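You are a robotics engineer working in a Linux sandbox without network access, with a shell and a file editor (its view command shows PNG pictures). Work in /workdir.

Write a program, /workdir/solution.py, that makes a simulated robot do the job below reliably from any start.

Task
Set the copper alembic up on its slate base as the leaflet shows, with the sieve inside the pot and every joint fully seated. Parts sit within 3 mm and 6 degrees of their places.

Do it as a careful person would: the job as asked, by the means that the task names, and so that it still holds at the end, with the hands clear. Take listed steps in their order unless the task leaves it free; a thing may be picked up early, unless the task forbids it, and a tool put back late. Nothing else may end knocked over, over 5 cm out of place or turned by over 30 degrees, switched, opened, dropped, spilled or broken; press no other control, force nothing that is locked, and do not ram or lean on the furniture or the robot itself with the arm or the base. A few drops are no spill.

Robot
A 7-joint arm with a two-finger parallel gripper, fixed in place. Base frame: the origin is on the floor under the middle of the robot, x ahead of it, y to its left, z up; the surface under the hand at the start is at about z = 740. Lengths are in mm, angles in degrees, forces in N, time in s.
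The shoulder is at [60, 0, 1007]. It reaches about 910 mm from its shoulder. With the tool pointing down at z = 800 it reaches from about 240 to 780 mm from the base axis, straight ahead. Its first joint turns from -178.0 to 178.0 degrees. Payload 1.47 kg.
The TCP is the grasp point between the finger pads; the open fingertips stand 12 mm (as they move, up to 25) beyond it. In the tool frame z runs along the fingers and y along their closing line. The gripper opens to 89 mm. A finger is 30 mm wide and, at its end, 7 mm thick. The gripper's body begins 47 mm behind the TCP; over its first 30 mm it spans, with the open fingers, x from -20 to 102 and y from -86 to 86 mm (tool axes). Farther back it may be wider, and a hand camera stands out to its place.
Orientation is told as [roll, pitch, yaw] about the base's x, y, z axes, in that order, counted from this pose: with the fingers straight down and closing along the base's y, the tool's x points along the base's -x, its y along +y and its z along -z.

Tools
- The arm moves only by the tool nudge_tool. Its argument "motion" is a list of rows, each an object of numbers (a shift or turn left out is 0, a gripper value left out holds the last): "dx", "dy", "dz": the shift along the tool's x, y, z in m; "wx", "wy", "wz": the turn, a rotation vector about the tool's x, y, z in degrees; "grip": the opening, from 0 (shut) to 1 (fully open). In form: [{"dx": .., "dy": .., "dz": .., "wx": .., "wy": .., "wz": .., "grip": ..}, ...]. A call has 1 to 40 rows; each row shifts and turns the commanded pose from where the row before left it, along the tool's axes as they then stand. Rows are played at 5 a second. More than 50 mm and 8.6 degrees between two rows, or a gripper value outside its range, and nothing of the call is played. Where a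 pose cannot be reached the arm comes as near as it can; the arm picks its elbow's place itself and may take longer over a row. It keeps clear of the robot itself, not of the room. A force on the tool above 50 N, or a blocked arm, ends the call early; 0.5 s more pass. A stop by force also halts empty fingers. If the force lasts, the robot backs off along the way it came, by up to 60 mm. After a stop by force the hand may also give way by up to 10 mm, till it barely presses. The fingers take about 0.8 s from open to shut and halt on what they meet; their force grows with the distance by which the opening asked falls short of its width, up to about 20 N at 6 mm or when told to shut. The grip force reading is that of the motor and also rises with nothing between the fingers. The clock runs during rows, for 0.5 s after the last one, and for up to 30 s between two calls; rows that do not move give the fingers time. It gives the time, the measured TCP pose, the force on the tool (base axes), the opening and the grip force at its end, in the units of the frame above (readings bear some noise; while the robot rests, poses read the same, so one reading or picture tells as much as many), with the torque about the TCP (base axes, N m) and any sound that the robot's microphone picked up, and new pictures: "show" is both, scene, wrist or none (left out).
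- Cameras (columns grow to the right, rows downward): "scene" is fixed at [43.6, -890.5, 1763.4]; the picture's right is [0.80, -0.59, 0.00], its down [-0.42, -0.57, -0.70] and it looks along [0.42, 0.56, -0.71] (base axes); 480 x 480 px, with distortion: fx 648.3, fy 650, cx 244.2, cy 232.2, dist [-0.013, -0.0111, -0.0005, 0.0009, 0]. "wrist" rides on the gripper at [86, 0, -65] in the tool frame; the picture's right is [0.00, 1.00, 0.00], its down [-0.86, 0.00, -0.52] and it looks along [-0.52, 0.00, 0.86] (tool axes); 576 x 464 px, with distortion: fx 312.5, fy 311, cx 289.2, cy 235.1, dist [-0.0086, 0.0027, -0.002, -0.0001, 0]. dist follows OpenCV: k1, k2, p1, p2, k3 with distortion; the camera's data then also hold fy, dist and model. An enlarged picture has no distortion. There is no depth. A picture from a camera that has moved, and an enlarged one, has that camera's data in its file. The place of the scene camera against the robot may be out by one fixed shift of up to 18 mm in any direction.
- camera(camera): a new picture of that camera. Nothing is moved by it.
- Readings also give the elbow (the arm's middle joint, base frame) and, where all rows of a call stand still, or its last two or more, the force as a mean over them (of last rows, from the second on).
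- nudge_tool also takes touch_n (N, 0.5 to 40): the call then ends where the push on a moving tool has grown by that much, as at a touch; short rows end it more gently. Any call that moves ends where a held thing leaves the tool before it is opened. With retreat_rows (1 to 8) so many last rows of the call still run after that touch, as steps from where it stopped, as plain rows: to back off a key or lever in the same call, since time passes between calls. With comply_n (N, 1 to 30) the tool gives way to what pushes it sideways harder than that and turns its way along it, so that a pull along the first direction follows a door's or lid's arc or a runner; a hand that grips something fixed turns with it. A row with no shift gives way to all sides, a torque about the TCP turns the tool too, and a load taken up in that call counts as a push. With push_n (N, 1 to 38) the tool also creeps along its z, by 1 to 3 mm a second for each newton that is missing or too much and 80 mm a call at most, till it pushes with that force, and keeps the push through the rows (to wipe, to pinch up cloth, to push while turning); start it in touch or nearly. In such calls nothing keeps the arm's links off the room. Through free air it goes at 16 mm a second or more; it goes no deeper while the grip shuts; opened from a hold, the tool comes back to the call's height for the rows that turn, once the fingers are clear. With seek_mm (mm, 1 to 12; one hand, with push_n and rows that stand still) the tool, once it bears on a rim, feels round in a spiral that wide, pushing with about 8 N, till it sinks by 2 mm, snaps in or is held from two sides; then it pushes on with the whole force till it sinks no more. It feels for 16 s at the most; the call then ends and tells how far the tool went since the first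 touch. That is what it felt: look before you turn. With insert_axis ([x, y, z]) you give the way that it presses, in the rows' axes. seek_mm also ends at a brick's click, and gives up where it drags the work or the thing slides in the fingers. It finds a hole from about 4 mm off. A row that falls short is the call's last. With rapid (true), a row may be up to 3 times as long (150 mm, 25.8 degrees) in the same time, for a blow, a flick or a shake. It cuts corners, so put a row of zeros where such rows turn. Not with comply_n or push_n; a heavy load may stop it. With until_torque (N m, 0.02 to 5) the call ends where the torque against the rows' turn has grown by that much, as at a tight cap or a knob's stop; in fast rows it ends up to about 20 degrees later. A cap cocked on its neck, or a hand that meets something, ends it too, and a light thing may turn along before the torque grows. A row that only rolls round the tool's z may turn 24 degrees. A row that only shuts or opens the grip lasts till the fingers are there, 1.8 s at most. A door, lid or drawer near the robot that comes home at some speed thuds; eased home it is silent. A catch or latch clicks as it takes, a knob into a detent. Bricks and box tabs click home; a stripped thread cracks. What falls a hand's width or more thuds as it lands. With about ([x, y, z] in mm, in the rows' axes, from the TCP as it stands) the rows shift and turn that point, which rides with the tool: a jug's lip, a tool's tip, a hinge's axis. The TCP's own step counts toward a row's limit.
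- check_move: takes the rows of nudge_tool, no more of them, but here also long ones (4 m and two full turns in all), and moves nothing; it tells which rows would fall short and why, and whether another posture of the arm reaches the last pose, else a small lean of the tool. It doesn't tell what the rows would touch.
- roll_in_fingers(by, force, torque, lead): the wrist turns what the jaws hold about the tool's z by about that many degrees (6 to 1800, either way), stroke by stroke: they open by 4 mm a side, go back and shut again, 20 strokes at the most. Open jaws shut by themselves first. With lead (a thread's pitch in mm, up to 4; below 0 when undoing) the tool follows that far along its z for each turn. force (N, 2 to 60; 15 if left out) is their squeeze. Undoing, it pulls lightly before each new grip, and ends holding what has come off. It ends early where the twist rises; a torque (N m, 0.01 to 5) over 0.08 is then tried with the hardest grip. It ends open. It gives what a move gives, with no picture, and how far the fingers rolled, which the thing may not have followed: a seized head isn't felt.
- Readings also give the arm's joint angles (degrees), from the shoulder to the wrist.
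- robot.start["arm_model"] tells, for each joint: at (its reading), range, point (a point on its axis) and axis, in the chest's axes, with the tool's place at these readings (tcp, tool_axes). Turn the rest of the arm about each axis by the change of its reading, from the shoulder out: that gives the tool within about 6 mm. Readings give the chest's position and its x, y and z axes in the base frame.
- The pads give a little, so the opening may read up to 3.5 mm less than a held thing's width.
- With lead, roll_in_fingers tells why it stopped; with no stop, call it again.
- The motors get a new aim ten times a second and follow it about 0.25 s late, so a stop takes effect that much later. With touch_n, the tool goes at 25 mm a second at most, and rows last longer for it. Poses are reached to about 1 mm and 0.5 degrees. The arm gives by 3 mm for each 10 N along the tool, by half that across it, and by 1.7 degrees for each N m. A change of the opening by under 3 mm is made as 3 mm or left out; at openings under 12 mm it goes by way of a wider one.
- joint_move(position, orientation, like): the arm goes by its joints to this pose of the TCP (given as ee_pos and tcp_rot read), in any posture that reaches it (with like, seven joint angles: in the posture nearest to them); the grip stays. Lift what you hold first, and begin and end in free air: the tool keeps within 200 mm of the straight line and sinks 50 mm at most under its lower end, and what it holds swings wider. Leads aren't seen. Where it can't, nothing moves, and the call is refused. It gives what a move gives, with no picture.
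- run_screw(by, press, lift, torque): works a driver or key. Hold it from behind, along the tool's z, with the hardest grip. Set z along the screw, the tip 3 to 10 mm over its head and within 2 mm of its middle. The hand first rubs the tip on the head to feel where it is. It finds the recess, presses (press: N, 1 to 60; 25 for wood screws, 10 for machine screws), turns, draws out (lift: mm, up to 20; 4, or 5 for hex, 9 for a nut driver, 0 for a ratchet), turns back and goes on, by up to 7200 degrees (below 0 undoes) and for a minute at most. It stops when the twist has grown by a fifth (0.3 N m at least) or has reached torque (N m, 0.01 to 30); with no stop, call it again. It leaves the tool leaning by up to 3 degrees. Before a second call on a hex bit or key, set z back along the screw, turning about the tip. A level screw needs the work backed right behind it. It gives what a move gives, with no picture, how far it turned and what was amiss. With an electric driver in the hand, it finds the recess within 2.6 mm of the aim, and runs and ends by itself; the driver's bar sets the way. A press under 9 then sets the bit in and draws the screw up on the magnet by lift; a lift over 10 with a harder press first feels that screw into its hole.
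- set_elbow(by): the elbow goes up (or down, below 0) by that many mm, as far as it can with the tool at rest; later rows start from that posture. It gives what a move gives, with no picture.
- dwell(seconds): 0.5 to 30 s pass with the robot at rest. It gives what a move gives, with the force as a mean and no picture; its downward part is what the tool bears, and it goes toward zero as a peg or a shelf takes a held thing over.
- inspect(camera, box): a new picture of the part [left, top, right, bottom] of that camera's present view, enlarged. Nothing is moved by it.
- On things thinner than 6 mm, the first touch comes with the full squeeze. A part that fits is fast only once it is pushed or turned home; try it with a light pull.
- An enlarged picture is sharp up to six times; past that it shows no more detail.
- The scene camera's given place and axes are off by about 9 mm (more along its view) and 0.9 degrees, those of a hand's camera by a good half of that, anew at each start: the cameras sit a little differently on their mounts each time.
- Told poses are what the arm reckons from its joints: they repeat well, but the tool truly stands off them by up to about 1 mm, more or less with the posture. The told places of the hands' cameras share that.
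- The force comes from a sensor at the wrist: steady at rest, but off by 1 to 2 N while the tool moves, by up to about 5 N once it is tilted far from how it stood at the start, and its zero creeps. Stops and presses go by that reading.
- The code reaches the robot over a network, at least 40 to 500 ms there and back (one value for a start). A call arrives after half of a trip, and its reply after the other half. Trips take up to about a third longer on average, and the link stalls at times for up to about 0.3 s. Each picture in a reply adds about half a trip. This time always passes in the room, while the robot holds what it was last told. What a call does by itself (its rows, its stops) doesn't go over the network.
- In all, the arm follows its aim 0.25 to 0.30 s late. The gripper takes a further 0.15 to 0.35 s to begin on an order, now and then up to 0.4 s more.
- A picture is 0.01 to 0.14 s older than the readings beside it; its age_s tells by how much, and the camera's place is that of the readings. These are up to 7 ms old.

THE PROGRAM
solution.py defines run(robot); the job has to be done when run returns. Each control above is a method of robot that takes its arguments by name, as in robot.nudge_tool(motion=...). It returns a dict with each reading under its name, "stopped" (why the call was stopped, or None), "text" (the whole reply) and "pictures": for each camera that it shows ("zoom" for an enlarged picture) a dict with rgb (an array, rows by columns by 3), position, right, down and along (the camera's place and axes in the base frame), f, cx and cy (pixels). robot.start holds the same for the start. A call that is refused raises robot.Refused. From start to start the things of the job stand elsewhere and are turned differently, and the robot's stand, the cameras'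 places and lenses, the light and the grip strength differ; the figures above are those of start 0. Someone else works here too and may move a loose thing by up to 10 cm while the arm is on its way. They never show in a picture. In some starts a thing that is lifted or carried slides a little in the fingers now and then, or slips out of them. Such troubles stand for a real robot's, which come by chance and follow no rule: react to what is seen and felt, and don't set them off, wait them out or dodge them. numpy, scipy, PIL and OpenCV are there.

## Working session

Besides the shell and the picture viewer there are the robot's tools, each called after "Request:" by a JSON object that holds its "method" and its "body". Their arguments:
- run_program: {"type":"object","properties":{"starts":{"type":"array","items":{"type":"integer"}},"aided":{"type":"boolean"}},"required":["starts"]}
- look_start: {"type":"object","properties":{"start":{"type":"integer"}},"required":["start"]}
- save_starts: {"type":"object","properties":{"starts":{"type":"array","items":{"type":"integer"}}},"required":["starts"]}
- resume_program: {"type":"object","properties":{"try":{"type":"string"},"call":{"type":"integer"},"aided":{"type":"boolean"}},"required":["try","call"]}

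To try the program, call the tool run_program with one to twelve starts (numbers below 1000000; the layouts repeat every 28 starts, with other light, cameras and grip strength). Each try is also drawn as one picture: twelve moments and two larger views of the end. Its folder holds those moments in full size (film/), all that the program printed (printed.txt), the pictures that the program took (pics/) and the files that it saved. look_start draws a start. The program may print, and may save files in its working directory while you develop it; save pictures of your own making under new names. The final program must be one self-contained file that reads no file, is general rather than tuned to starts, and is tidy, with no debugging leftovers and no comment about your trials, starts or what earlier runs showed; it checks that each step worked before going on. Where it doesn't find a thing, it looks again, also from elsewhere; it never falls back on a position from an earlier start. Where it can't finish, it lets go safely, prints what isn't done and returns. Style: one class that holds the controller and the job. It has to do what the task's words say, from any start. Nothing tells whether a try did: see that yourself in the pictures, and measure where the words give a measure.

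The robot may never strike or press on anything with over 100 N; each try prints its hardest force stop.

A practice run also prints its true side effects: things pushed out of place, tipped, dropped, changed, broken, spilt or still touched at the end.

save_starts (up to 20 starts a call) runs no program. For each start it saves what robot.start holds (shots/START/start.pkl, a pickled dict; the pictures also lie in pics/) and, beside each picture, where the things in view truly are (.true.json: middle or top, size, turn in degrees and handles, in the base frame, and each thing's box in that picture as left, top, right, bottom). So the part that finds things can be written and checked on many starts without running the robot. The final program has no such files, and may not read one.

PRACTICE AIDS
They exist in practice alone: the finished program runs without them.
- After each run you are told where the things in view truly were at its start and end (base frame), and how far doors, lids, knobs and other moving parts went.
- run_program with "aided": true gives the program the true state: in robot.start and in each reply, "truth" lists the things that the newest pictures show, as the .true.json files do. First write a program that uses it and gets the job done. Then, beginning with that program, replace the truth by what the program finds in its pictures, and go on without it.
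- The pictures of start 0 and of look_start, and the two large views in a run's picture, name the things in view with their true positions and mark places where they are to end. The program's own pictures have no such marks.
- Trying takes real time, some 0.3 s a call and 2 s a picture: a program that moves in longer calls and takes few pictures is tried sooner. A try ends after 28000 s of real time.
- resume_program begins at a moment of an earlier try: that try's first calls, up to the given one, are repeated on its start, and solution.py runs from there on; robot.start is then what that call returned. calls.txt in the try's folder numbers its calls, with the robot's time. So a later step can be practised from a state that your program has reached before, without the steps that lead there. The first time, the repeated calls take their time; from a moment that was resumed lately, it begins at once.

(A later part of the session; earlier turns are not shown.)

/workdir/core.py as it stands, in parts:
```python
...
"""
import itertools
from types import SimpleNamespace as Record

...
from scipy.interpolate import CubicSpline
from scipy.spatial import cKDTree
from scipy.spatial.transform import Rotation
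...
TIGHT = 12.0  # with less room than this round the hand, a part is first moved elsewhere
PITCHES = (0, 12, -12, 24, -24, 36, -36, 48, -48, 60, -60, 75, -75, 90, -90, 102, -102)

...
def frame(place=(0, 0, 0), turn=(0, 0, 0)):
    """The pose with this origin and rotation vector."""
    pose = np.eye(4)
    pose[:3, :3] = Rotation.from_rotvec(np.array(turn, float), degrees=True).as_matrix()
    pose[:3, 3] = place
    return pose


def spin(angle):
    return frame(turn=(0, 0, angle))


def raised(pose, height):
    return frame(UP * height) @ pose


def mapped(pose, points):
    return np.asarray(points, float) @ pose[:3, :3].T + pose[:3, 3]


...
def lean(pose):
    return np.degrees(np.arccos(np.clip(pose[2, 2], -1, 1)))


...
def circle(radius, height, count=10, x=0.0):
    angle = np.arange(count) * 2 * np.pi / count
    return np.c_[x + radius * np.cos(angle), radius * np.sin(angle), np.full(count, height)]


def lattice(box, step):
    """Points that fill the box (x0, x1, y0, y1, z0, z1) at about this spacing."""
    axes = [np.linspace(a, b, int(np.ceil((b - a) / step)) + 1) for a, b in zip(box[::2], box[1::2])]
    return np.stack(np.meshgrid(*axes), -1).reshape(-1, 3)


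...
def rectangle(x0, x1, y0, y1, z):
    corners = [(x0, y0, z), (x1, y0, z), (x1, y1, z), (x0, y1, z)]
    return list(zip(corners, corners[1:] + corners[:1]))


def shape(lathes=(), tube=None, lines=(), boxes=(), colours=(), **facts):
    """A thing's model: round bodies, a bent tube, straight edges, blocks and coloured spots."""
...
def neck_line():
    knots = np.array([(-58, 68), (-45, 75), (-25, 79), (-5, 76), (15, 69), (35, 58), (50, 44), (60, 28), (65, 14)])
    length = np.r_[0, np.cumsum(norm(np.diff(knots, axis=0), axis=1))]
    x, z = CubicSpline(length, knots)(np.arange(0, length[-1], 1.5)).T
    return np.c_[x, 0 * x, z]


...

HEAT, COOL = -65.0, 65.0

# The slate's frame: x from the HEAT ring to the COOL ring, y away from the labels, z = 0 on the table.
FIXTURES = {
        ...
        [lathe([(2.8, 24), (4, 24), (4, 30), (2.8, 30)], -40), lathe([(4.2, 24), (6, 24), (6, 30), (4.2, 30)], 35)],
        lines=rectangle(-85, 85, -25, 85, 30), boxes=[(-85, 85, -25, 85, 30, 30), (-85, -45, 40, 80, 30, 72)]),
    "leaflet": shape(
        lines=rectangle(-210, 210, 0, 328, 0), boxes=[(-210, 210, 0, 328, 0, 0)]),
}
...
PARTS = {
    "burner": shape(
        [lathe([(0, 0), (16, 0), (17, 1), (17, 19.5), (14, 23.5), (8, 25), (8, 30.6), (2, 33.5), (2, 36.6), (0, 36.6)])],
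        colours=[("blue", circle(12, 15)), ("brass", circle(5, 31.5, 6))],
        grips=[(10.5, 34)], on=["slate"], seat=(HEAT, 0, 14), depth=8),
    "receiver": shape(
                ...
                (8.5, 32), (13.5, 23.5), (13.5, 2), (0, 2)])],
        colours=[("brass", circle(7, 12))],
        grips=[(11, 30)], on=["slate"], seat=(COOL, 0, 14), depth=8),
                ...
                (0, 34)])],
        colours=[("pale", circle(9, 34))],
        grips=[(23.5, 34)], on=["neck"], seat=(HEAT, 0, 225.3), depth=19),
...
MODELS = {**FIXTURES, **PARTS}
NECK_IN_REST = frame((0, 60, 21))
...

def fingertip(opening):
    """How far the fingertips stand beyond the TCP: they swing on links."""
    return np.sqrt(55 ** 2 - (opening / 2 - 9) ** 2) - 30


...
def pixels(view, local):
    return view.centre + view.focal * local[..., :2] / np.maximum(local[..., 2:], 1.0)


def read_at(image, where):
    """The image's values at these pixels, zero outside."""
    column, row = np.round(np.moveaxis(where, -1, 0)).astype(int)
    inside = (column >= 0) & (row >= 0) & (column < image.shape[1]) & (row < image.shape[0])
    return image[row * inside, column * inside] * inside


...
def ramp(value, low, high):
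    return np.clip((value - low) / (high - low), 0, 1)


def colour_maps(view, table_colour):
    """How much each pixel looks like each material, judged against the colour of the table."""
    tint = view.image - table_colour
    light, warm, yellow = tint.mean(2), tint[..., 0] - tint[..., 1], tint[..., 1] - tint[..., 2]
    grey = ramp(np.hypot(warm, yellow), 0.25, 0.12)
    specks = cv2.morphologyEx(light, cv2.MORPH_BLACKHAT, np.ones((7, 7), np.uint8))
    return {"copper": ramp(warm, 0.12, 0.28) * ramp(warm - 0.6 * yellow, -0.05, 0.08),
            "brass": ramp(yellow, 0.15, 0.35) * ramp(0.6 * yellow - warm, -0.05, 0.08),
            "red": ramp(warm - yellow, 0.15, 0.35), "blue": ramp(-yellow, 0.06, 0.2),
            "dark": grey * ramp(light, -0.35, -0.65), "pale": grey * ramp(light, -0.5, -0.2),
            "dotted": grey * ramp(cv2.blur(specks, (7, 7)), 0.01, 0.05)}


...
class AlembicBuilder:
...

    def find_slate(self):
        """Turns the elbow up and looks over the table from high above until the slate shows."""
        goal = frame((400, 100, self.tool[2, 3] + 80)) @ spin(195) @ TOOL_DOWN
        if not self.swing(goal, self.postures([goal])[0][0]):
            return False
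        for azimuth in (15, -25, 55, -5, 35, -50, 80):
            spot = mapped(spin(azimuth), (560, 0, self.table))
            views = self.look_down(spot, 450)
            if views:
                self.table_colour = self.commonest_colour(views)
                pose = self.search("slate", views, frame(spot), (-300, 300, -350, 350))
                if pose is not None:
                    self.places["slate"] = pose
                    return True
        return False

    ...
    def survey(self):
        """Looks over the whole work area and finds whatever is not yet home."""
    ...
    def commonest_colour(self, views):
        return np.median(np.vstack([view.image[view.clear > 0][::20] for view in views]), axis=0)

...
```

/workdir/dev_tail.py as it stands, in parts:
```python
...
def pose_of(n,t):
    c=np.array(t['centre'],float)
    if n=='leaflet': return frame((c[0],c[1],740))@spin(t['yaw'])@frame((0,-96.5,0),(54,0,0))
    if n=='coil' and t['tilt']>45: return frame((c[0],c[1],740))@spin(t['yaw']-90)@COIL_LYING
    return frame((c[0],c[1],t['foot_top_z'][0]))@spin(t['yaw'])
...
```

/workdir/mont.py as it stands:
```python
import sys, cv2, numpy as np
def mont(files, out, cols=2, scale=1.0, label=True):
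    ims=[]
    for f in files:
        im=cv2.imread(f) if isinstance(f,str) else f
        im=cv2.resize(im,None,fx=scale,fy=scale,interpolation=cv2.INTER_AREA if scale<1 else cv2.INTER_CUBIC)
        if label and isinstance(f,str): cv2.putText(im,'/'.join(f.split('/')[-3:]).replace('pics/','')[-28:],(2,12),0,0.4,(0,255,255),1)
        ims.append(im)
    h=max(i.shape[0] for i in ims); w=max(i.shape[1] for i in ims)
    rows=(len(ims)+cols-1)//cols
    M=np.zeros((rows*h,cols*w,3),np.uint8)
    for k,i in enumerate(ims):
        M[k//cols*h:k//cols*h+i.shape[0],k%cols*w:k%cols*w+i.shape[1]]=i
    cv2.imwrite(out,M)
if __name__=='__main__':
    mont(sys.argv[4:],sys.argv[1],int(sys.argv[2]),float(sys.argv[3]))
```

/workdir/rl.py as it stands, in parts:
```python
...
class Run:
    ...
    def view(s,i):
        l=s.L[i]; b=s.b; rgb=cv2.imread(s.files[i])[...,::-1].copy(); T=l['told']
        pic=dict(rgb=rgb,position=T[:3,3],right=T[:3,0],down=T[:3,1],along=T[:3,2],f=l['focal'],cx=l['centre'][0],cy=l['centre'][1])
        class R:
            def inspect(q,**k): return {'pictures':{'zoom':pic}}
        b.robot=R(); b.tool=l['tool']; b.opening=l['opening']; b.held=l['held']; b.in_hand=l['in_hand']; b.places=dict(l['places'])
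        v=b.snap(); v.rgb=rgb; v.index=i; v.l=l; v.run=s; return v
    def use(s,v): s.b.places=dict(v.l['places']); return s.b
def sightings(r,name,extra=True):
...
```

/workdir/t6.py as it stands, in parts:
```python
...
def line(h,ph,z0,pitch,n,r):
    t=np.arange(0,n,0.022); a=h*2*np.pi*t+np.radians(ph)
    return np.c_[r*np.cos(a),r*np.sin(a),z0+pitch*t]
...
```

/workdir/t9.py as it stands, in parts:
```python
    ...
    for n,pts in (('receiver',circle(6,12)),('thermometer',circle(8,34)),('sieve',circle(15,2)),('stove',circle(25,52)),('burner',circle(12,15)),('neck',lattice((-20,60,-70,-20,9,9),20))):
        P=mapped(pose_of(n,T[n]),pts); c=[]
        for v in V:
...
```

View /workdir/tmp/m.png

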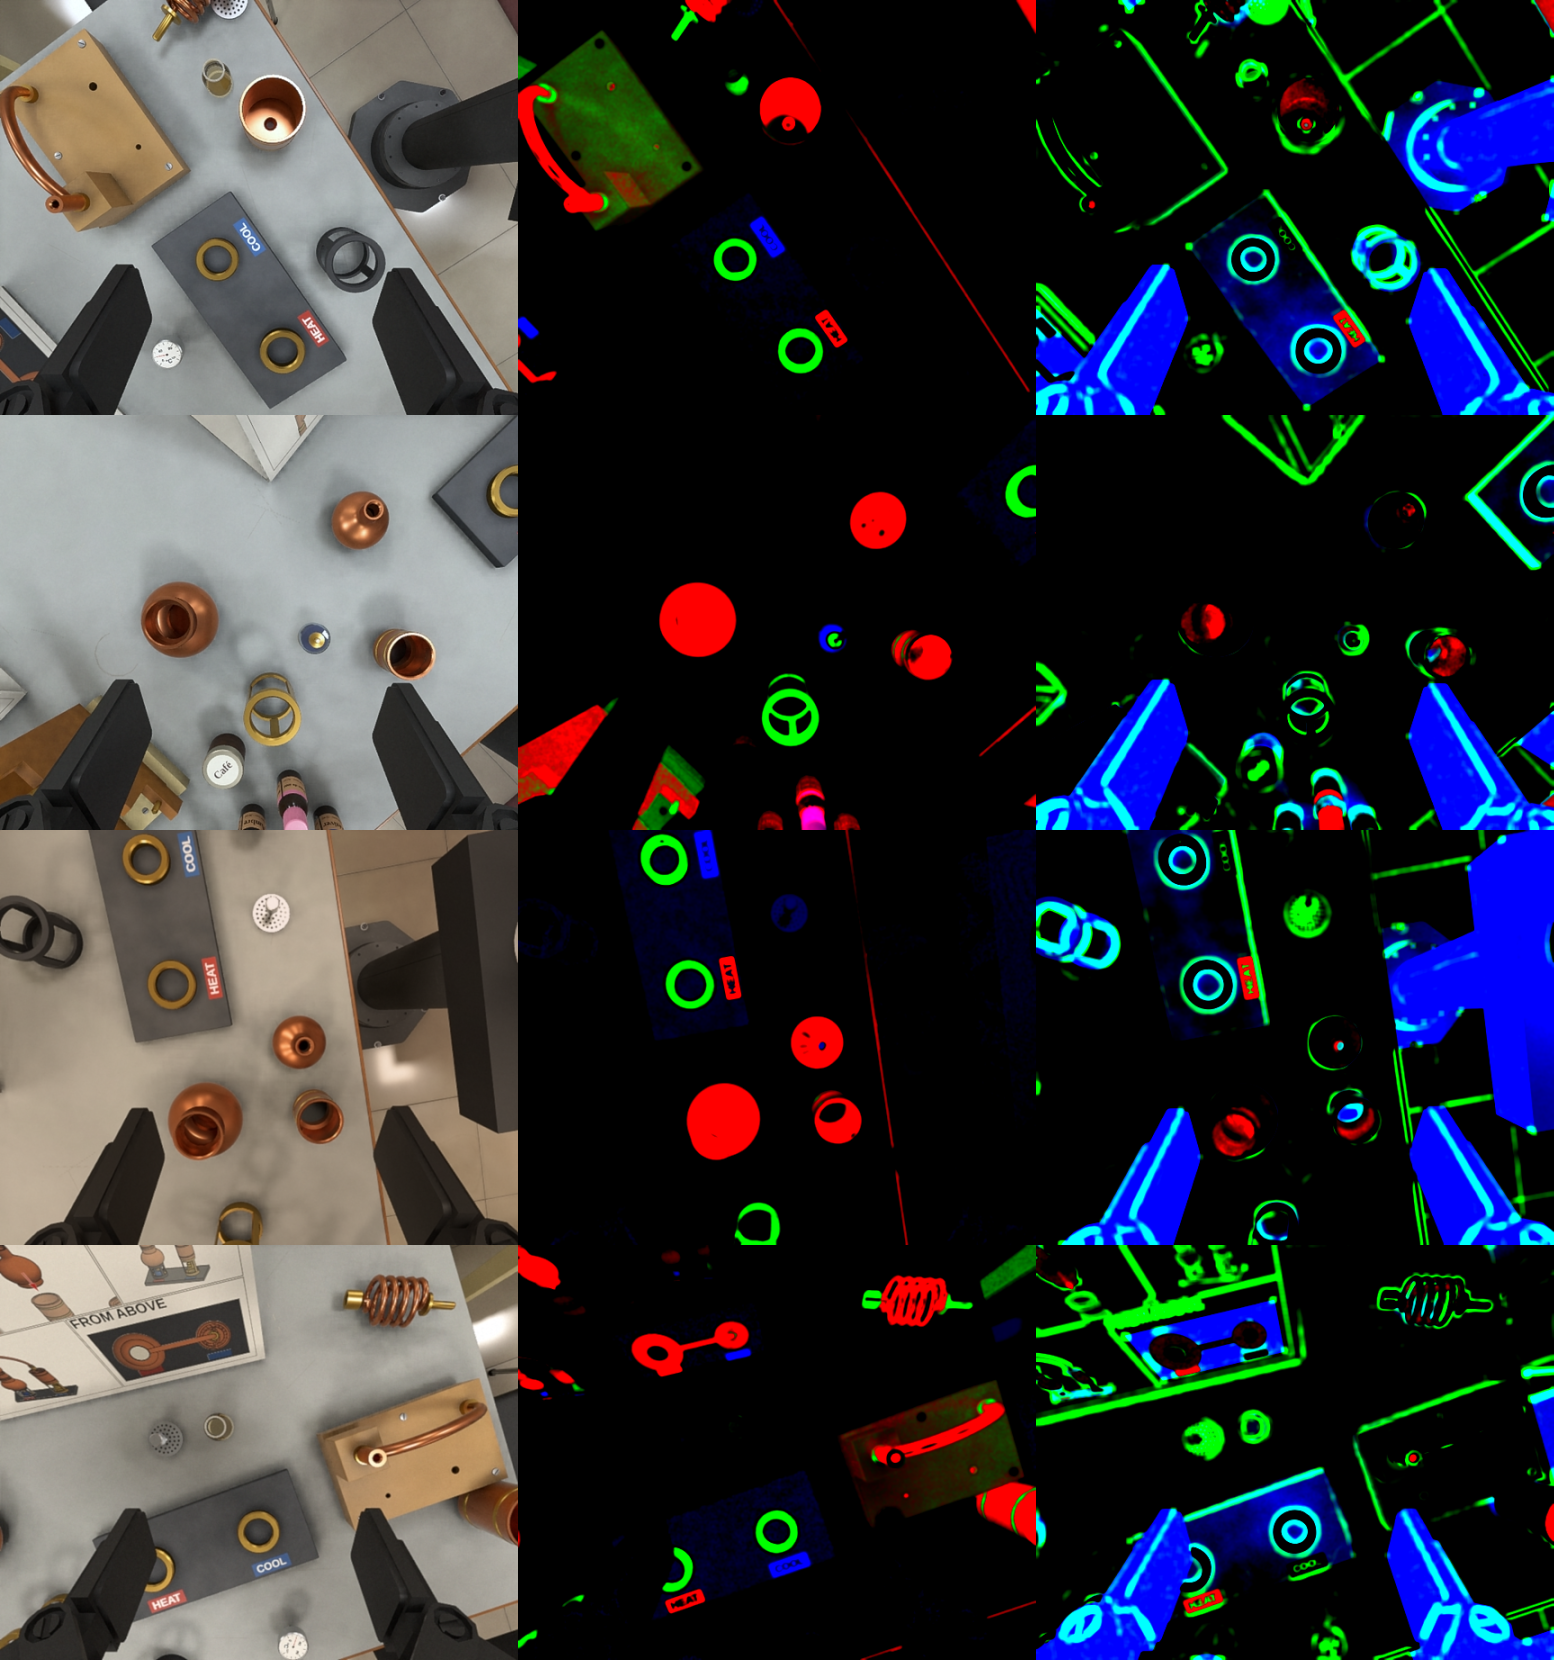

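```bash
cd /workdir && sed -i "s/        P=mapped(pose_of(n,T\[n\]),pts); c=\[\]/        if n not in T: print('missing',n,d); continue\n        P=mapped(pose_of(n,T[n]),pts); c=[]/" t9.py && python3 t9.py 2>&1 | tail -8 | cut -c1-260
```

```text
Traceback (most recent call last):
  File "/workdir/t9.py", line 8, in <module>
    V=[r.view(k) for k in range(8,16)]; tc=r.b.commonest_colour(V)
       ~~~~~~^^^
  File "/workdir/rl.py", line 12, in view
    l=s.L[i]; b=s.b; rgb=cv2.imread(s.files[i])[...,::-1].copy(); T=l['told']
      ~~~^^^
IndexError: list index out of range
```

View /workdir/tmp/m.png

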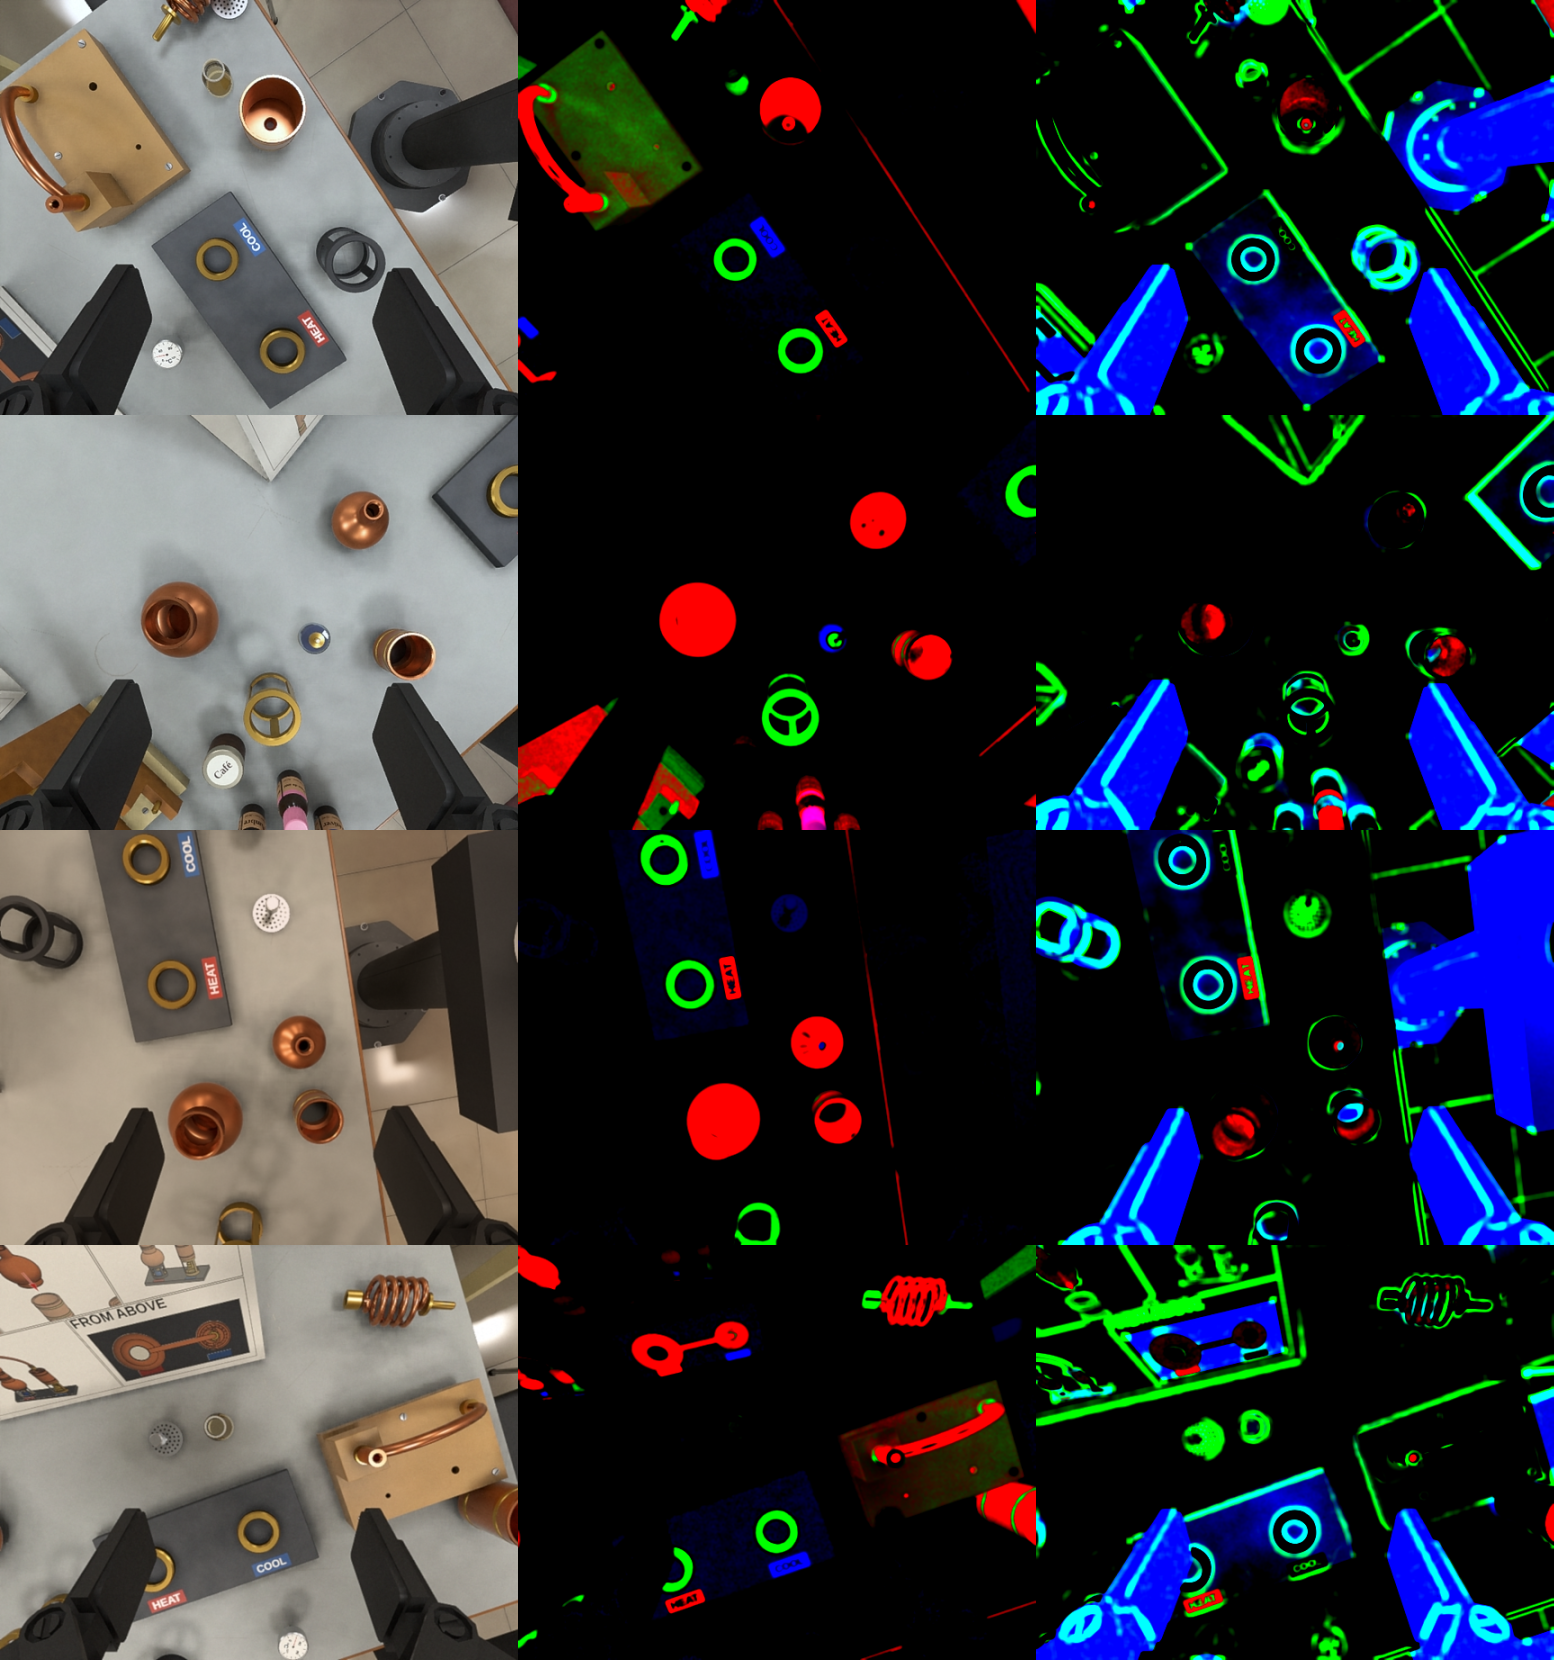

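```bash
cd /workdir && cat runs/012_start7/dbg.txt | head -30 | cut -c1-200; python3 - <<'E'
import re
s=open('rl.py').read()
s=s.replace("    def use(s,v)","    def survey(s): return [s.view(i) for i,l in enumerate(s.L[:24]) if l['stack'] and l['stack'][0][0]=='survey']\n    def use(s,v)")
open('rl.py','w').write(s)
s=open('t9.py').read().replace("[r.view(k) for k in range(8,16)]","r.survey()"); open('t9.py','w').write(s)
E
rm tmp/m.png; python3 t9.py 2>&1 | tail -7 | cut -c1-260; ls tmp/m.png
```

```text
> find_slate  call 0 t 0
< find_slate  True w88.9
> calibrate  call 4 t 7
    < swing  False w88.9
  < travel  False w88.9
   fit slate [1] u0.81 d [2.6, -1.8, -8.8] [0.0, 0.0, 0.1] 
   fit slate [2] u0.88 d [-0.7, -3.7, -7.7] [0.0, 0.0, 0.1] 
   fit slate [3] u0.85 d [8.3, 3.0, -3.4] [0.0, 0.0, 0.3] 
   fit slate [4] u0.84 d [6.9, 8.9, -6.8] [0.0, 0.0, 0.4] 
   fit slate [5] u0.81 d [-6.2, 3.3, -9.9] [0.0, 0.0, 0.4] 
   fit slate [6] u0.81 d [-9.3, 7.7, -6.8] [0.0, 0.0, 0.3] 
   fit slate [1, 2, 3, 4, 5, 6] u0.83 d [0.0, 0.2, -0.1] [0.0, 0.0, -0.1] 
   fit slate [1, 2, 3, 4, 5, 6] u0.83 d [-0.0, 0.0, 0.0] [0.0, 0.0, -0.0] 
< calibrate  True w88.9
   skew [-2.9, -0.9, -8.5] [ 0.16 -0.79  0.  ] slate [389.0, 403.3, 739.4] -45.01
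> survey  call 25 t 54
< survey  None w88.9
end calls 52 t 98.8 cpu 2.137125499
_start3 |rece 4 -0.49..-0.20 0.05..0.15 0.15..0.41 |ther 3 0.32..0.42 |siev 2 0.21..0.43 |stov 3 -0.78..-0.48 |burn 3 -0.54..-0.35 -0.09..-0.03 -0.23..-0.19 |neck 3 -0.04..0.09 0.15..0.18 0.18..0.30
_start5 |rece 3 -0.42..0.45 -0.04..0.14 0.00..0.39 |ther 2 0.33..0.43 |siev 4 -0.31..0.16 |stov 1 -0.36..-0.36 |burn 2 -0.62..-0.52 -0.08..-0.08 -0.22..-0.21 |neck 3 -0.12..0.03 0.13..0.17 0.18..0.29
_start7 |rece 2 -0.39..-0.17 0.02..0.14 0.16..0.37 |ther 2 0.49..0.56 |siev 2 -0.16..0.47 |stov 2 -0.58..-0.45 |burn 3 -0.58..-0.52 -0.09..-0.06 -0.21..-0.16 |neck 3 -0.22..-0.17 0.18..0.21 0.24..0.29
_start4 |rece 3 -0.40..0.54 -0.06..0.18 -0.10..0.43 |ther 2 0.41..0.42 |siev 4 -0.05..0.34 |stov 2 -0.59..-0.54 |burn 2 -0.47..-0.37 -0.09..-0.07 -0.21..-0.17 |neck 2 -0.10..-0.00 0.14..0.18 0.22..0.30
_start0 |rece 3 -0.39..-0.26 0.04..0.14 0.16..0.42 |ther 2 0.39..0.39 |siev 3 0.02..0.51 |stov 2 -0.49..-0.42 |burn 3 -0.52..-0.36 -0.06..0.06 -0.22..-0.13 |neck 2 -0.15..0.08 0.13..0.17 0.20..0.31
_start2 |rece 3 -0.37..-0.24 0.05..0.14 0.18..0.39 |ther 4 0.29..0.32 |siev 4 -0.11..0.33 |stov 2 -0.66..-0.46 |burn 3 -0.53..-0.39 -0.10..-0.07 -0.24..-0.23 |neck 2 -0.02..-0.01 0.14..0.18 0.19..0.30
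start20 |rece 3 -0.44..-0.18 0.03..0.14 0.14..0.36 |ther 3 0.36..0.47 |siev 3 -0.22..-0.10 |stov 2 -0.63..-0.55 |burn 3 -0.77..-0.51 -0.05..-0.05 -0.22..-0.19 |neck 3 -0.00..0.06 0.15..0.18 0.18..0.29
tmp/m.png
```

View /workdir/tmp/m.png

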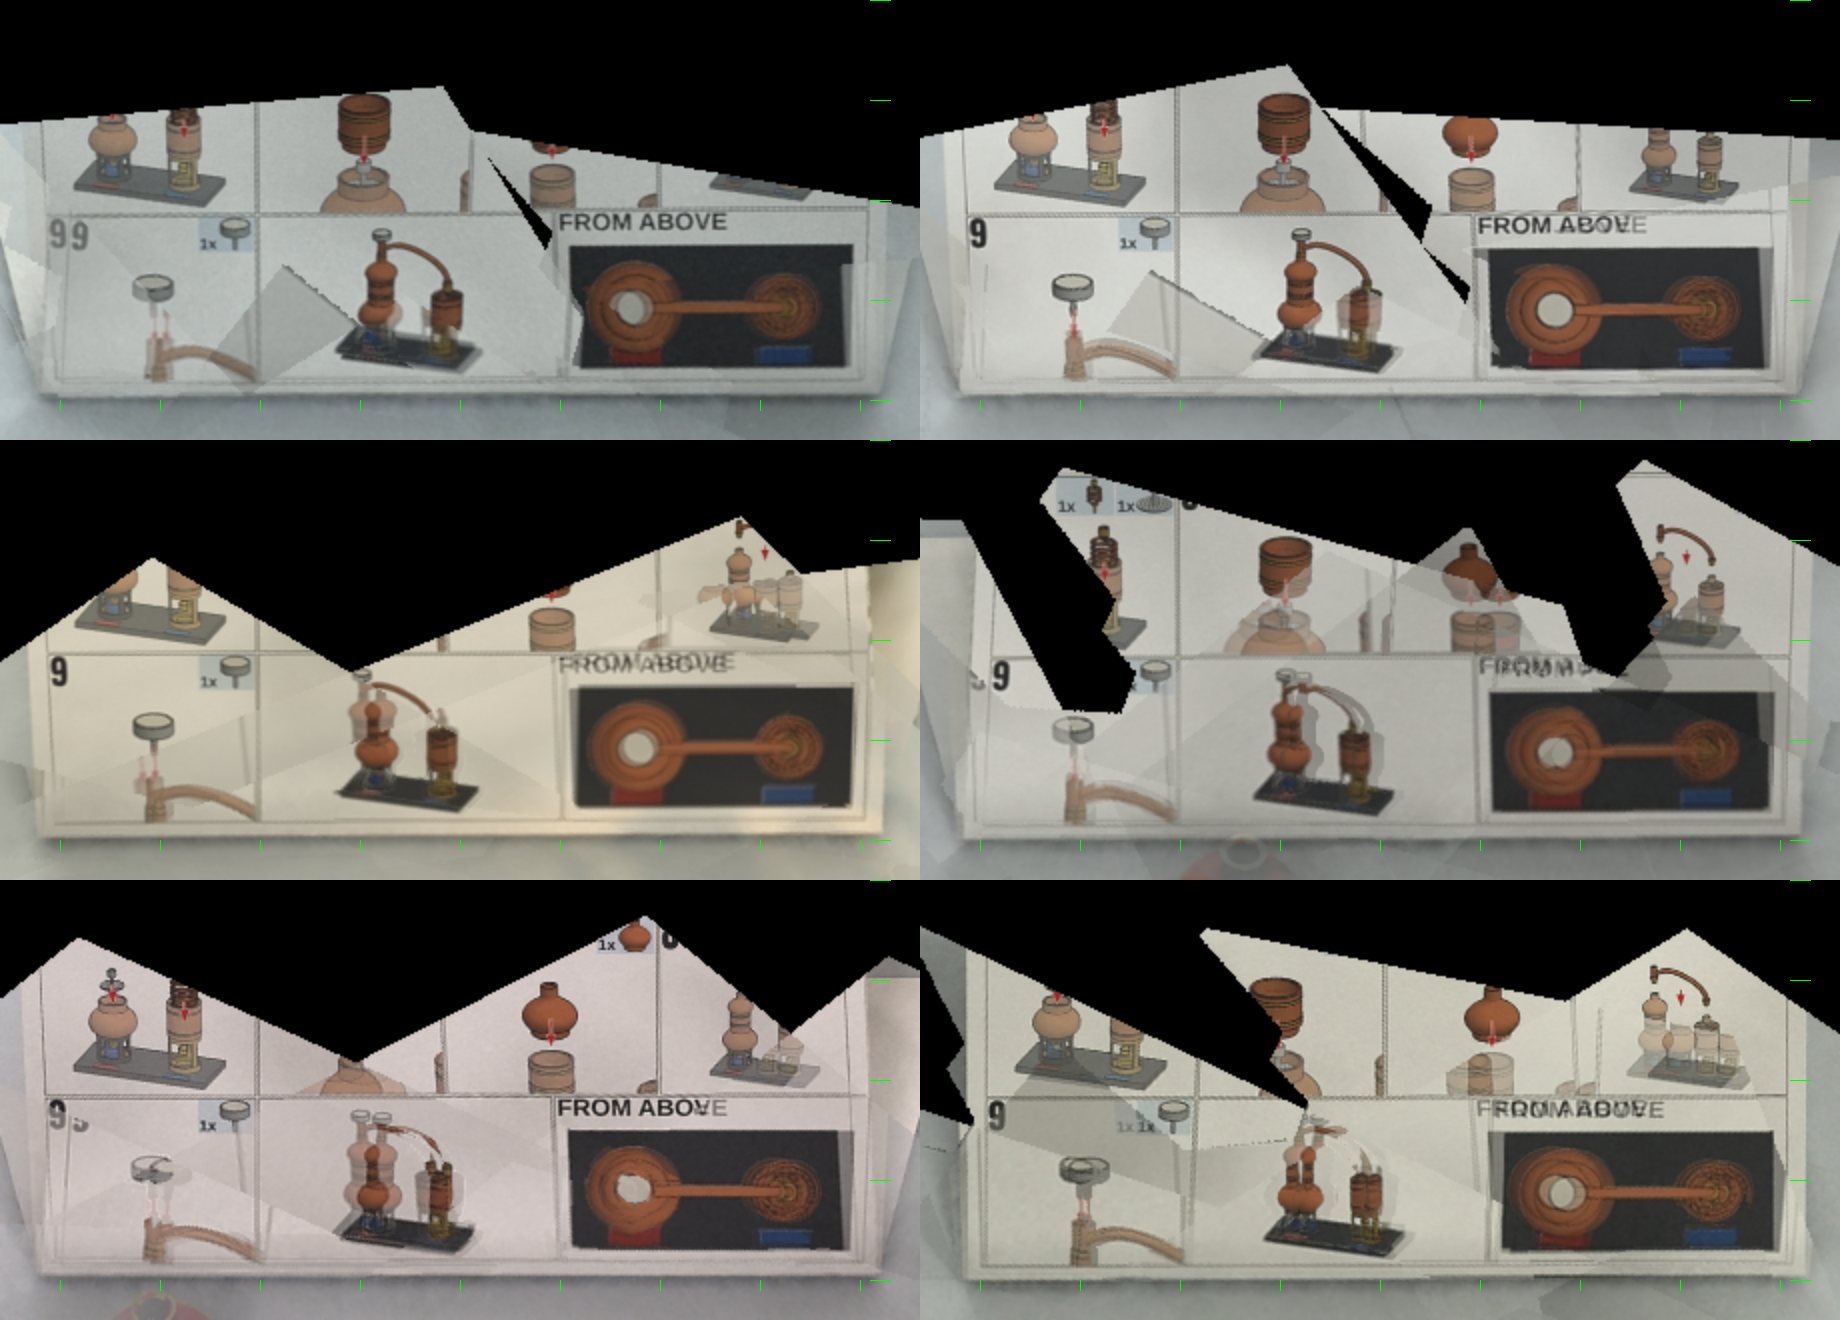

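```bash
cd /workdir && cat > t10.py <<'E'
from rl import *
import glob
ims=[]
for d in sorted(glob.glob('runs/012*'))[:6]:
    r=Run(d); T={}
    for l in r.L[:16]: T.update(l['truth'])
    if 'leaflet' not in T: continue
    t=T['leaflet']; V=r.survey(); c=t['centre']
    def rect(tilt,off,g):
        p=frame((c[0],c[1],740))@spin(t['yaw'])@frame((0,off,0),(tilt,0,0)); acc=[]
        for v in V:
            w=pixels(v,mapped(inv(v.told@r.b.skew)@p,g)).astype(np.float32)
            im=cv2.remap(v.image,w,None,1); im[read_at(v.clear,w)==0]=np.nan; acc.append(im)
        return np.array(acc)
    g=np.stack(np.meshgrid(np.arange(-200,200,2),np.arange(130,10,-2),[0]),-1)[:,:,0]
    res=[]
    for tilt in range(52,74,2):
        for off in np.arange(-104,-86,2):
            a=rect(tilt,off,g); a=a-np.nanmedian(a,axis=(1,2),keepdims=True); ok=(~np.isnan(a[...,0])).sum(0)>1
            res.append((np.nanvar(a,0)[ok].mean(),tilt,off))
    e,tilt,off=min(res); print(d,t['size'],e,tilt,off)
    g=np.stack(np.meshgrid(np.arange(-230,230),np.arange(160,-20,-1),[0]),-1)[:,:,0]
    im=np.nan_to_num(np.exp(np.nanmedian(rect(tilt,off,g),0))-25).clip(0,255).astype(np.uint8)[...,::-1]; im=cv2.resize(im,None,fx=2,fy=2)
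    for x in range(-200,201,50): cv2.line(im,((x+230)*2,320),((x+230)*2,330),(0,255,0))
    for y in range(0,161,50): cv2.line(im,(870,(160-y)*2),(890,(160-y)*2),(0,255,0))
    ims.append(im)
mont(ims[:2],'tmp/m.png',2)
E
python3 t10.py 2>&1 | grep -v -i -e warn -e "^  "
```

```text
runs/012_start1 [420.0, 193.0, 265.0] 0.031107483 66 -94
runs/012_start10 [420.0, 193.0, 265.0] 0.055967126 56 -104
runs/012_start14 [420.0, 193.0, 265.0] 0.0022525187 60 -100
runs/012_start16 [420.0, 193.0, 265.0] 0.026956486 58 -104
runs/012_start18 [420.0, 193.0, 265.0] 0.033571362 52 -104
runs/012_start23 [420.0, 193.0, 265.0] 0.010324166 60 -100
```

View /workdir/tmp/m.png

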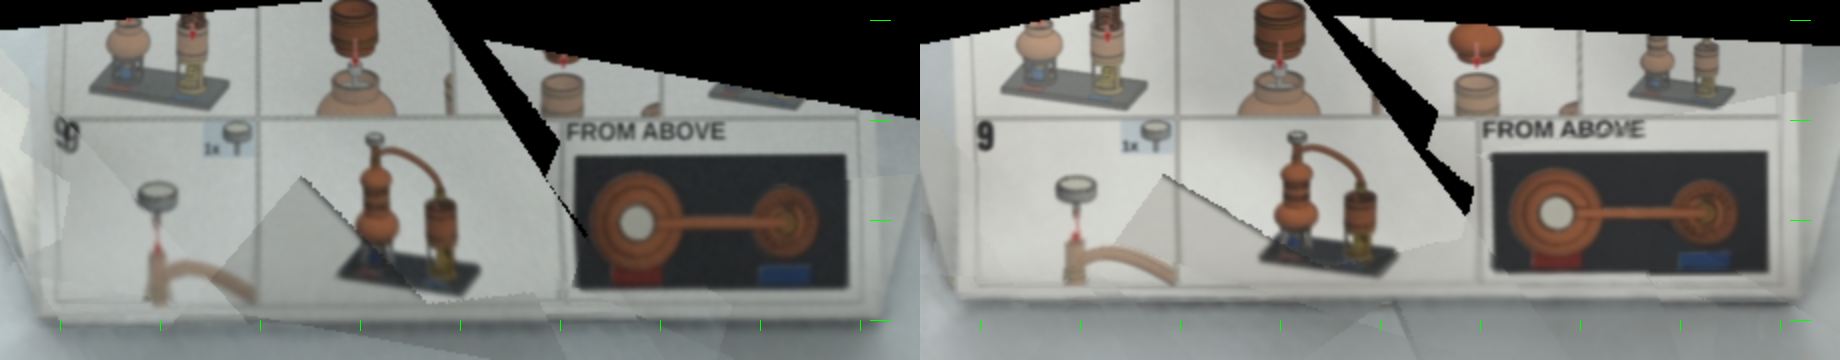

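```bash
cd /workdir && cp core.py tmp/core_v1.py && python3 - <<'E'
s=open('core.py').read()
def rep(a,b,n=1):
    global s
    assert s.count(a)>=1,a
    s=s.replace(a,b) if n==0 else s.replace(a,b,n)
rep("import itertools\n","import functools\nimport itertools\n")
rep("from scipy.spatial import cKDTree","from scipy.spatial import ConvexHull, cKDTree")
rep("PITCHES =","CELL = 3.0  # the grid on which things are searched for\nPITCHES =")
rep('''        lines=rectangle(-85, 85, -25, 85, 30), boxes=[(-85, 85, -25, 85, 30, 30), (-85, -45, 40, 80, 30, 72)]),
    "leaflet": shape(
        lines=rectangle(-210, 210, 0, 328, 0), boxes=[(-210, 210, 0, 328, 0, 0)]),''',
'''        lines=rectangle(-85, 85, -25, 85, 30), boxes=[(-85, 85, -25, 85, 30, 30), (-85, -45, 40, 80, 30, 72)],
        colours=[("wood", lattice((-80, 80, -20, 80, 30, 30), 27)), ("copper", neck_line()[::12] + (0, 60, 21))]),
    "leaflet": shape(
        lines=mapped(LEAFLET_SLOPE, rectangle(-210, 210, 4, 300, 0) + rectangle(57, 195, 20, 84, 0)),
        boxes=[(-210, 210, y, y, 1.85 * y, 1.85 * y) for y in range(0, 144, 4)],
        colours=[("dark", mapped(LEAFLET_SLOPE, lattice((63, 189, 79, 79, 0, 0), 21))),
                 ("dark", mapped(LEAFLET_SLOPE, lattice((112, 140, 27, 41, 0, 0), 14))),
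                 ("copper", mapped(LEAFLET_SLOPE, np.r_[circle(17, 0, 8, 88), circle(9, 0, 4, 163)] + (0, 52, 0))),
                 ("copper", mapped(LEAFLET_SLOPE, [(-42, 50, 0), (-42, 72, 0), (-9, 53, 0)]))]),''')
rep("HEAT, COOL = -65.0, 65.0\n","HEAT, COOL = -65.0, 65.0\nLEAFLET_SLOPE = frame(turn=(61.5, 0, 0))\n")
rep('colours=[("brass", circle(7, 12))]','colours=[("amber", circle(8, 12)), ("dotted", circle(10, 39))]')
rep('colours=[("pale", circle(9, 34))]','colours=[("white", circle(11, 34))]')
rep('''"pale": grey * ramp(light, -0.5, -0.2),
''','''"white": grey * ramp(light, 0.1, 0.3),
            "wood": ramp(yellow, 0.1, 0.2) * ramp(warm, 0.04, 0.12), "amber": ramp(yellow - warm, 0.03, 0.15),
''')
rep('''"dark": grey * ramp(light, -0.35, -0.65)''','''"dark": grey * ramp(light, -0.25, -0.5)''')
rep('''def fingertip(''','''def attitudes(name):
    """The ways in which a thing can stand or lie on the table, as poses over the origin."""
    model, turns = MODELS[name], [(0, 0, 0)]
    if name == "neck":
        turns = [(90, 0, 0), (-90, 0, 0)]
    elif name == "coil":
        turns = [(0, 90, 0)]
    elif name in PARTS:
        section = np.vstack([body.corner for body in model.lathes])
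        hull = ConvexHull(np.r_[section, section * (-1, 1)])
        for ends, (out, up, _) in zip(hull.points[hull.simplices], hull.equations):
            tilt = np.degrees(np.arccos(-up))
            if out >= 0 and tilt > 45 and norm(ends[1] - ends[0]) > 14:
                turns.append((0, tilt, 0))
    poses = []
    for turn in turns:
        pose = frame(turn=turn) @ frame(-model.middle * (1, 1, name in PARTS))
        pose = raised(pose, -mapped(pose, model.skin)[:, 2].min() * (name in PARTS))
        round_from_above = name in PARTS and abs(pose[2, 2]) > 0.99
        poses += [spin(yaw) @ pose for yaw in range(0, 360, 360 if round_from_above else 10 if name in PARTS else 3)]
    return poses


def fingertip(''')
rep('''    def find_slate(self):''','''    def colour_layers(self, views, corner, size):
        """Gives layer(material, level): how well the views agree on a material in each cell of a level."""
        maps = [colour_maps(view, self.table_colour) for view in views]

        @functools.cache
        def layer(material, level):
            total = 0
            for view, materials in zip(views, maps):
                plane = (inv(view.told @ self.skew) @ corner)[:3] @ [[CELL, 0, 0], [0, CELL, 0], [0, 0, CELL * level],
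                                                                      [0, 0, 1]]
                plane[:2] = view.focal * plane[:2] + np.outer(view.centre, plane[2])
                total += cv2.warpPerspective(np.dstack([materials[material], 1 + 0 * view.image[..., 0]]) * view.clear[..., None],
                                             plane, size, flags=cv2.INTER_LINEAR | cv2.WARP_INVERSE_MAP)
            return total[..., 0] / (total[..., 1] + 0.4)
        return layer

    def candidates(self, name, layer, corner):
        """The poses at which a thing's colours show best, each with its score."""
        model, peaks = MODELS[name], []
        for pose in attitudes(name):
            score = 1.0
            for material, points in model.colours:
                cells = np.round(mapped(pose, points) / CELL).astype(int)
                score *= np.mean([np.roll(layer(material, z), (-y, -x), (0, 1)) for x, y, z in cells], axis=0)
            score = cv2.GaussianBlur(score ** (1 / len(model.colours)), (0, 0), 0.8)
            for y, x in np.argwhere((score > 0.15) & (score == cv2.dilate(score, np.ones((13, 13))))):
                peaks.append((score[y, x], corner @ frame((x * CELL, y * CELL, 0)) @ pose))
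        return sorted(peaks, key=lambda peak: -peak[0])

    def find_slate(self):''')
open('core.py','w').write(s)
E
cat > t11.py <<'E'
from rl import *
import glob,time
ALL=sorted(glob.glob('runs/012*'))+['runs/009_start4','runs/010_start0','runs/010_start2','runs/010_start20']
for n in PARTS: print(n,sorted({round(lean(p)) for p in attitudes(n)}),end='; ')
print()
for d in ALL:
    r=Run(d); T={}
    for l in r.L[:16]: T.update(l['truth'])
    V=r.survey(); b=r.b; b.table_colour=b.commonest_colour(V); sl=r.end['slate']
    corner=sl@frame((-540,-240,0)); t=time.time(); layer=b.colour_layers(V,corner,(330,200)); out=d[-7:]
    for n in MODELS:
        if n=='neck': continue
        C=b.candidates(n,layer,corner)
        if n=='rest': tp=pose_of('neck',T['neck'])@inv(NECK_IN_REST)
        elif n=='slate': tp=sl
        elif n=='leaflet':
            if n not in T: continue
            tp=frame((*T[n]['centre'][:2],740))@spin(T[n]['yaw'])@frame((0,-98,0))
        else: tp=pose_of(n,T[n])
        m=MODELS[n].middle
        C=[c for c in C if (lean(c[1])<20)==(lean(tp)<20)]
        e=[norm((mapped(p,m)-mapped(tp,m))[:2]) for s,p in C]
        k=next((i for i,x in enumerate(e) if x<12 and C[i][1][:3,2]@tp[:3,2]>0.9),None)
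        out+=f' |{n[:4]} '+(f'{k} {C[k][0]:.2f} {e[k]:.0f}' if k is not None else 'NONE')
    print(out,f'{time.time()-t:.0f}s')
E
python3 t11.py
```

```text
burner [0, 90]; receiver [0, 90, 104, 180]; stove [0, 90, 180]; stand [0, 90, 180]; pot [0, 115, 180]; bucket [0, 90, 180]; sieve [0, 115]; coil [90]; column [0, 89, 180]; dome [0, 65, 122, 180]; neck [90]; thermometer [0, 57, 180]; 
_start1 |slat 0 0.75 0 |rest 0 0.86 1 |leaf 0 0.70 2 |burn 0 0.55 1 |rece 0 0.57 3 |stov 0 0.78 2 |stan 0 0.67 1 |pot 0 0.73 3 |buck 0 0.81 2 |siev 0 0.69 8 |coil 0 0.64 2 |colu 2 0.59 1 |dome 1 0.77 2 |ther 79 0.67 1 3s
start10 |slat 0 0.74 0 |rest 0 0.86 2 |leaf 0 0.74 2 |burn 0 0.56 1 |rece 0 0.57 4 |stov 0 0.81 1 |stan 0 0.67 1 |pot 0 0.74 3 |buck 1 0.71 1 |siev 1 0.58 10 |coil 0 0.62 3 |colu 1 0.68 2 |dome 1 0.79 1 |ther 0 0.80 1 3s
start14 |slat 0 0.78 0 |rest 0 0.85 1 |leaf 0 0.71 3 |burn 0 0.55 1 |rece 0 0.59 1 |stov 2 0.64 2 |stan 0 0.64 2 |pot 0 0.79 3 |buck 0 0.86 1 |siev 0 0.83 4 |coil 0 0.61 1 |colu 3 0.66 2 |dome 1 0.78 3 |ther 0 0.82 1 3s
start16 |slat 0 0.74 0 |rest 0 0.83 2 |leaf 0 0.77 1 |burn 0 0.59 2 |rece 0 0.59 1 |stov 0 0.77 2 |stan 0 0.68 0 |pot 0 0.80 2 |buck 0 0.81 2 |siev 0 0.80 1 |coil 0 0.71 1 |colu 3 0.63 1 |dome 1 0.76 3 |ther 1 0.80 1 3s
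start18 |slat 0 0.77 0 |rest 0 0.85 2 |leaf 0 0.76 2 |burn 0 0.54 2 |rece 0 0.60 2 |stov 0 0.74 2 |stan 0 0.63 3 |pot 0 0.75 3 |buck 0 0.77 1 |siev 0 0.86 1 |coil NONE |colu 4 0.54 2 |dome 1 0.77 2 |ther 0 0.82 1 3s
start23 |slat 0 0.75 0 |rest 0 0.79 1 |leaf 0 0.75 6 |burn 0 0.60 1 |rece 2 0.33 1 |stov 5 0.63 3 |stan 0 0.55 2 |pot 0 0.83 2 |buck 1 0.62 7 |siev 0 0.88 2 |coil 0 0.68 2 |colu 1 0.68 2 |dome 1 0.79 5 |ther 2 0.77 2 3s
start26 |slat 0 0.75 0 |rest 0 0.84 2 |leaf 0 0.75 2 |burn 0 0.55 2 |rece 0 0.49 3 |stov 0 0.79 2 |stan 0 0.69 3 |pot 0 0.79 2 |buck 1 0.74 3 |siev 0 0.78 2 |coil 0 0.62 3 |colu 3 0.68 1 |dome 2 0.70 4 |ther 0 0.83 1 3s
_start3 |slat 0 0.75 0 |rest 0 0.79 3 |leaf 0 0.76 2 |burn 0 0.52 1 |rece 0 0.58 0 |stov 0 0.77 1 |stan 0 0.57 2 |pot 0 0.78 2 |buck 1 0.71 3 |siev 0 0.69 11 |coil 0 0.66 2 |colu 3 0.63 3 |dome 1 0.78 2 |ther 1 0.79 0 3s
_start5 |slat 0 0.76 3 |rest 0 0.81 2 |leaf 0 0.71 6 |burn 0 0.55 1 |rece 0 0.58 1 |stov 0 0.67 3 |stan 0 0.61 1 |pot 0 0.77 2 |buck 0 0.79 1 |siev 0 0.90 3 |coil 0 0.69 1 |colu 2 0.68 1 |dome 1 0.77 5 |ther 0 0.78 2 3s
_start7 |slat 0 0.73 0 |rest 0 0.84 2 |leaf 0 0.73 1 |burn 0 0.56 1 |rece 0 0.54 3 |stov 0 0.71 1 |stan 0 0.70 2 |pot 0 0.81 2 |buck 0 0.81 1 |siev 0 0.73 4 |coil NONE |colu 2 0.70 2 |dome 1 0.75 1 |ther 0 0.84 2 3s
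_start4 |slat 0 0.73 0 |rest 0 0.82 1 |leaf 0 0.76 1 |burn 0 0.54 2 |rece 0 0.50 4 |stov 0 0.82 1 |stan 0 0.67 1 |pot 0 0.78 1 |buck 0 0.80 3 |siev 0 0.78 2 |coil 0 0.68 3 |colu 4 0.52 4 |dome 1 0.80 5 |ther 0 0.81 1 3s
_start0 |slat 0 0.65 3 |rest 0 0.79 2 |leaf 0 0.74 1 |burn 0 0.48 3 |rece 0 0.56 3 |stov 0 0.64 4 |stan 0 0.64 0 |pot 0 0.79 2 |buck NONE |siev NONE |coil 1 0.56 9 |colu 2 0.61 1 |dome 1 0.75 3 |ther 4 0.78 2 3s
_start2 |slat 0 0.68 3 |rest 0 0.80 4 |leaf 0 0.71 4 |burn 0 0.52 1 |rece 0 0.57 2 |stov 0 0.78 0 |stan 0 0.69 2 |pot 0 0.76 5 |buck 3 0.51 2 |siev 0 0.66 1 |coil 0 0.57 1 |colu 1 0.72 2 |dome 1 0.76 1 |ther 0 0.82 3 3s
start20 |slat 0 0.76 0 |rest 0 0.81 2 |leaf 0 0.76 2 |burn 0 0.58 1 |rece 0 0.55 4 |stov 0 0.80 2 |stan 0 0.63 1 |pot 0 0.77 2 |buck 0 0.84 4 |siev 0 0.79 0 |coil 0 0.61 3 |colu 3 0.66 1 |dome 1 0.73 4 |ther 0 0.84 2 3s
```

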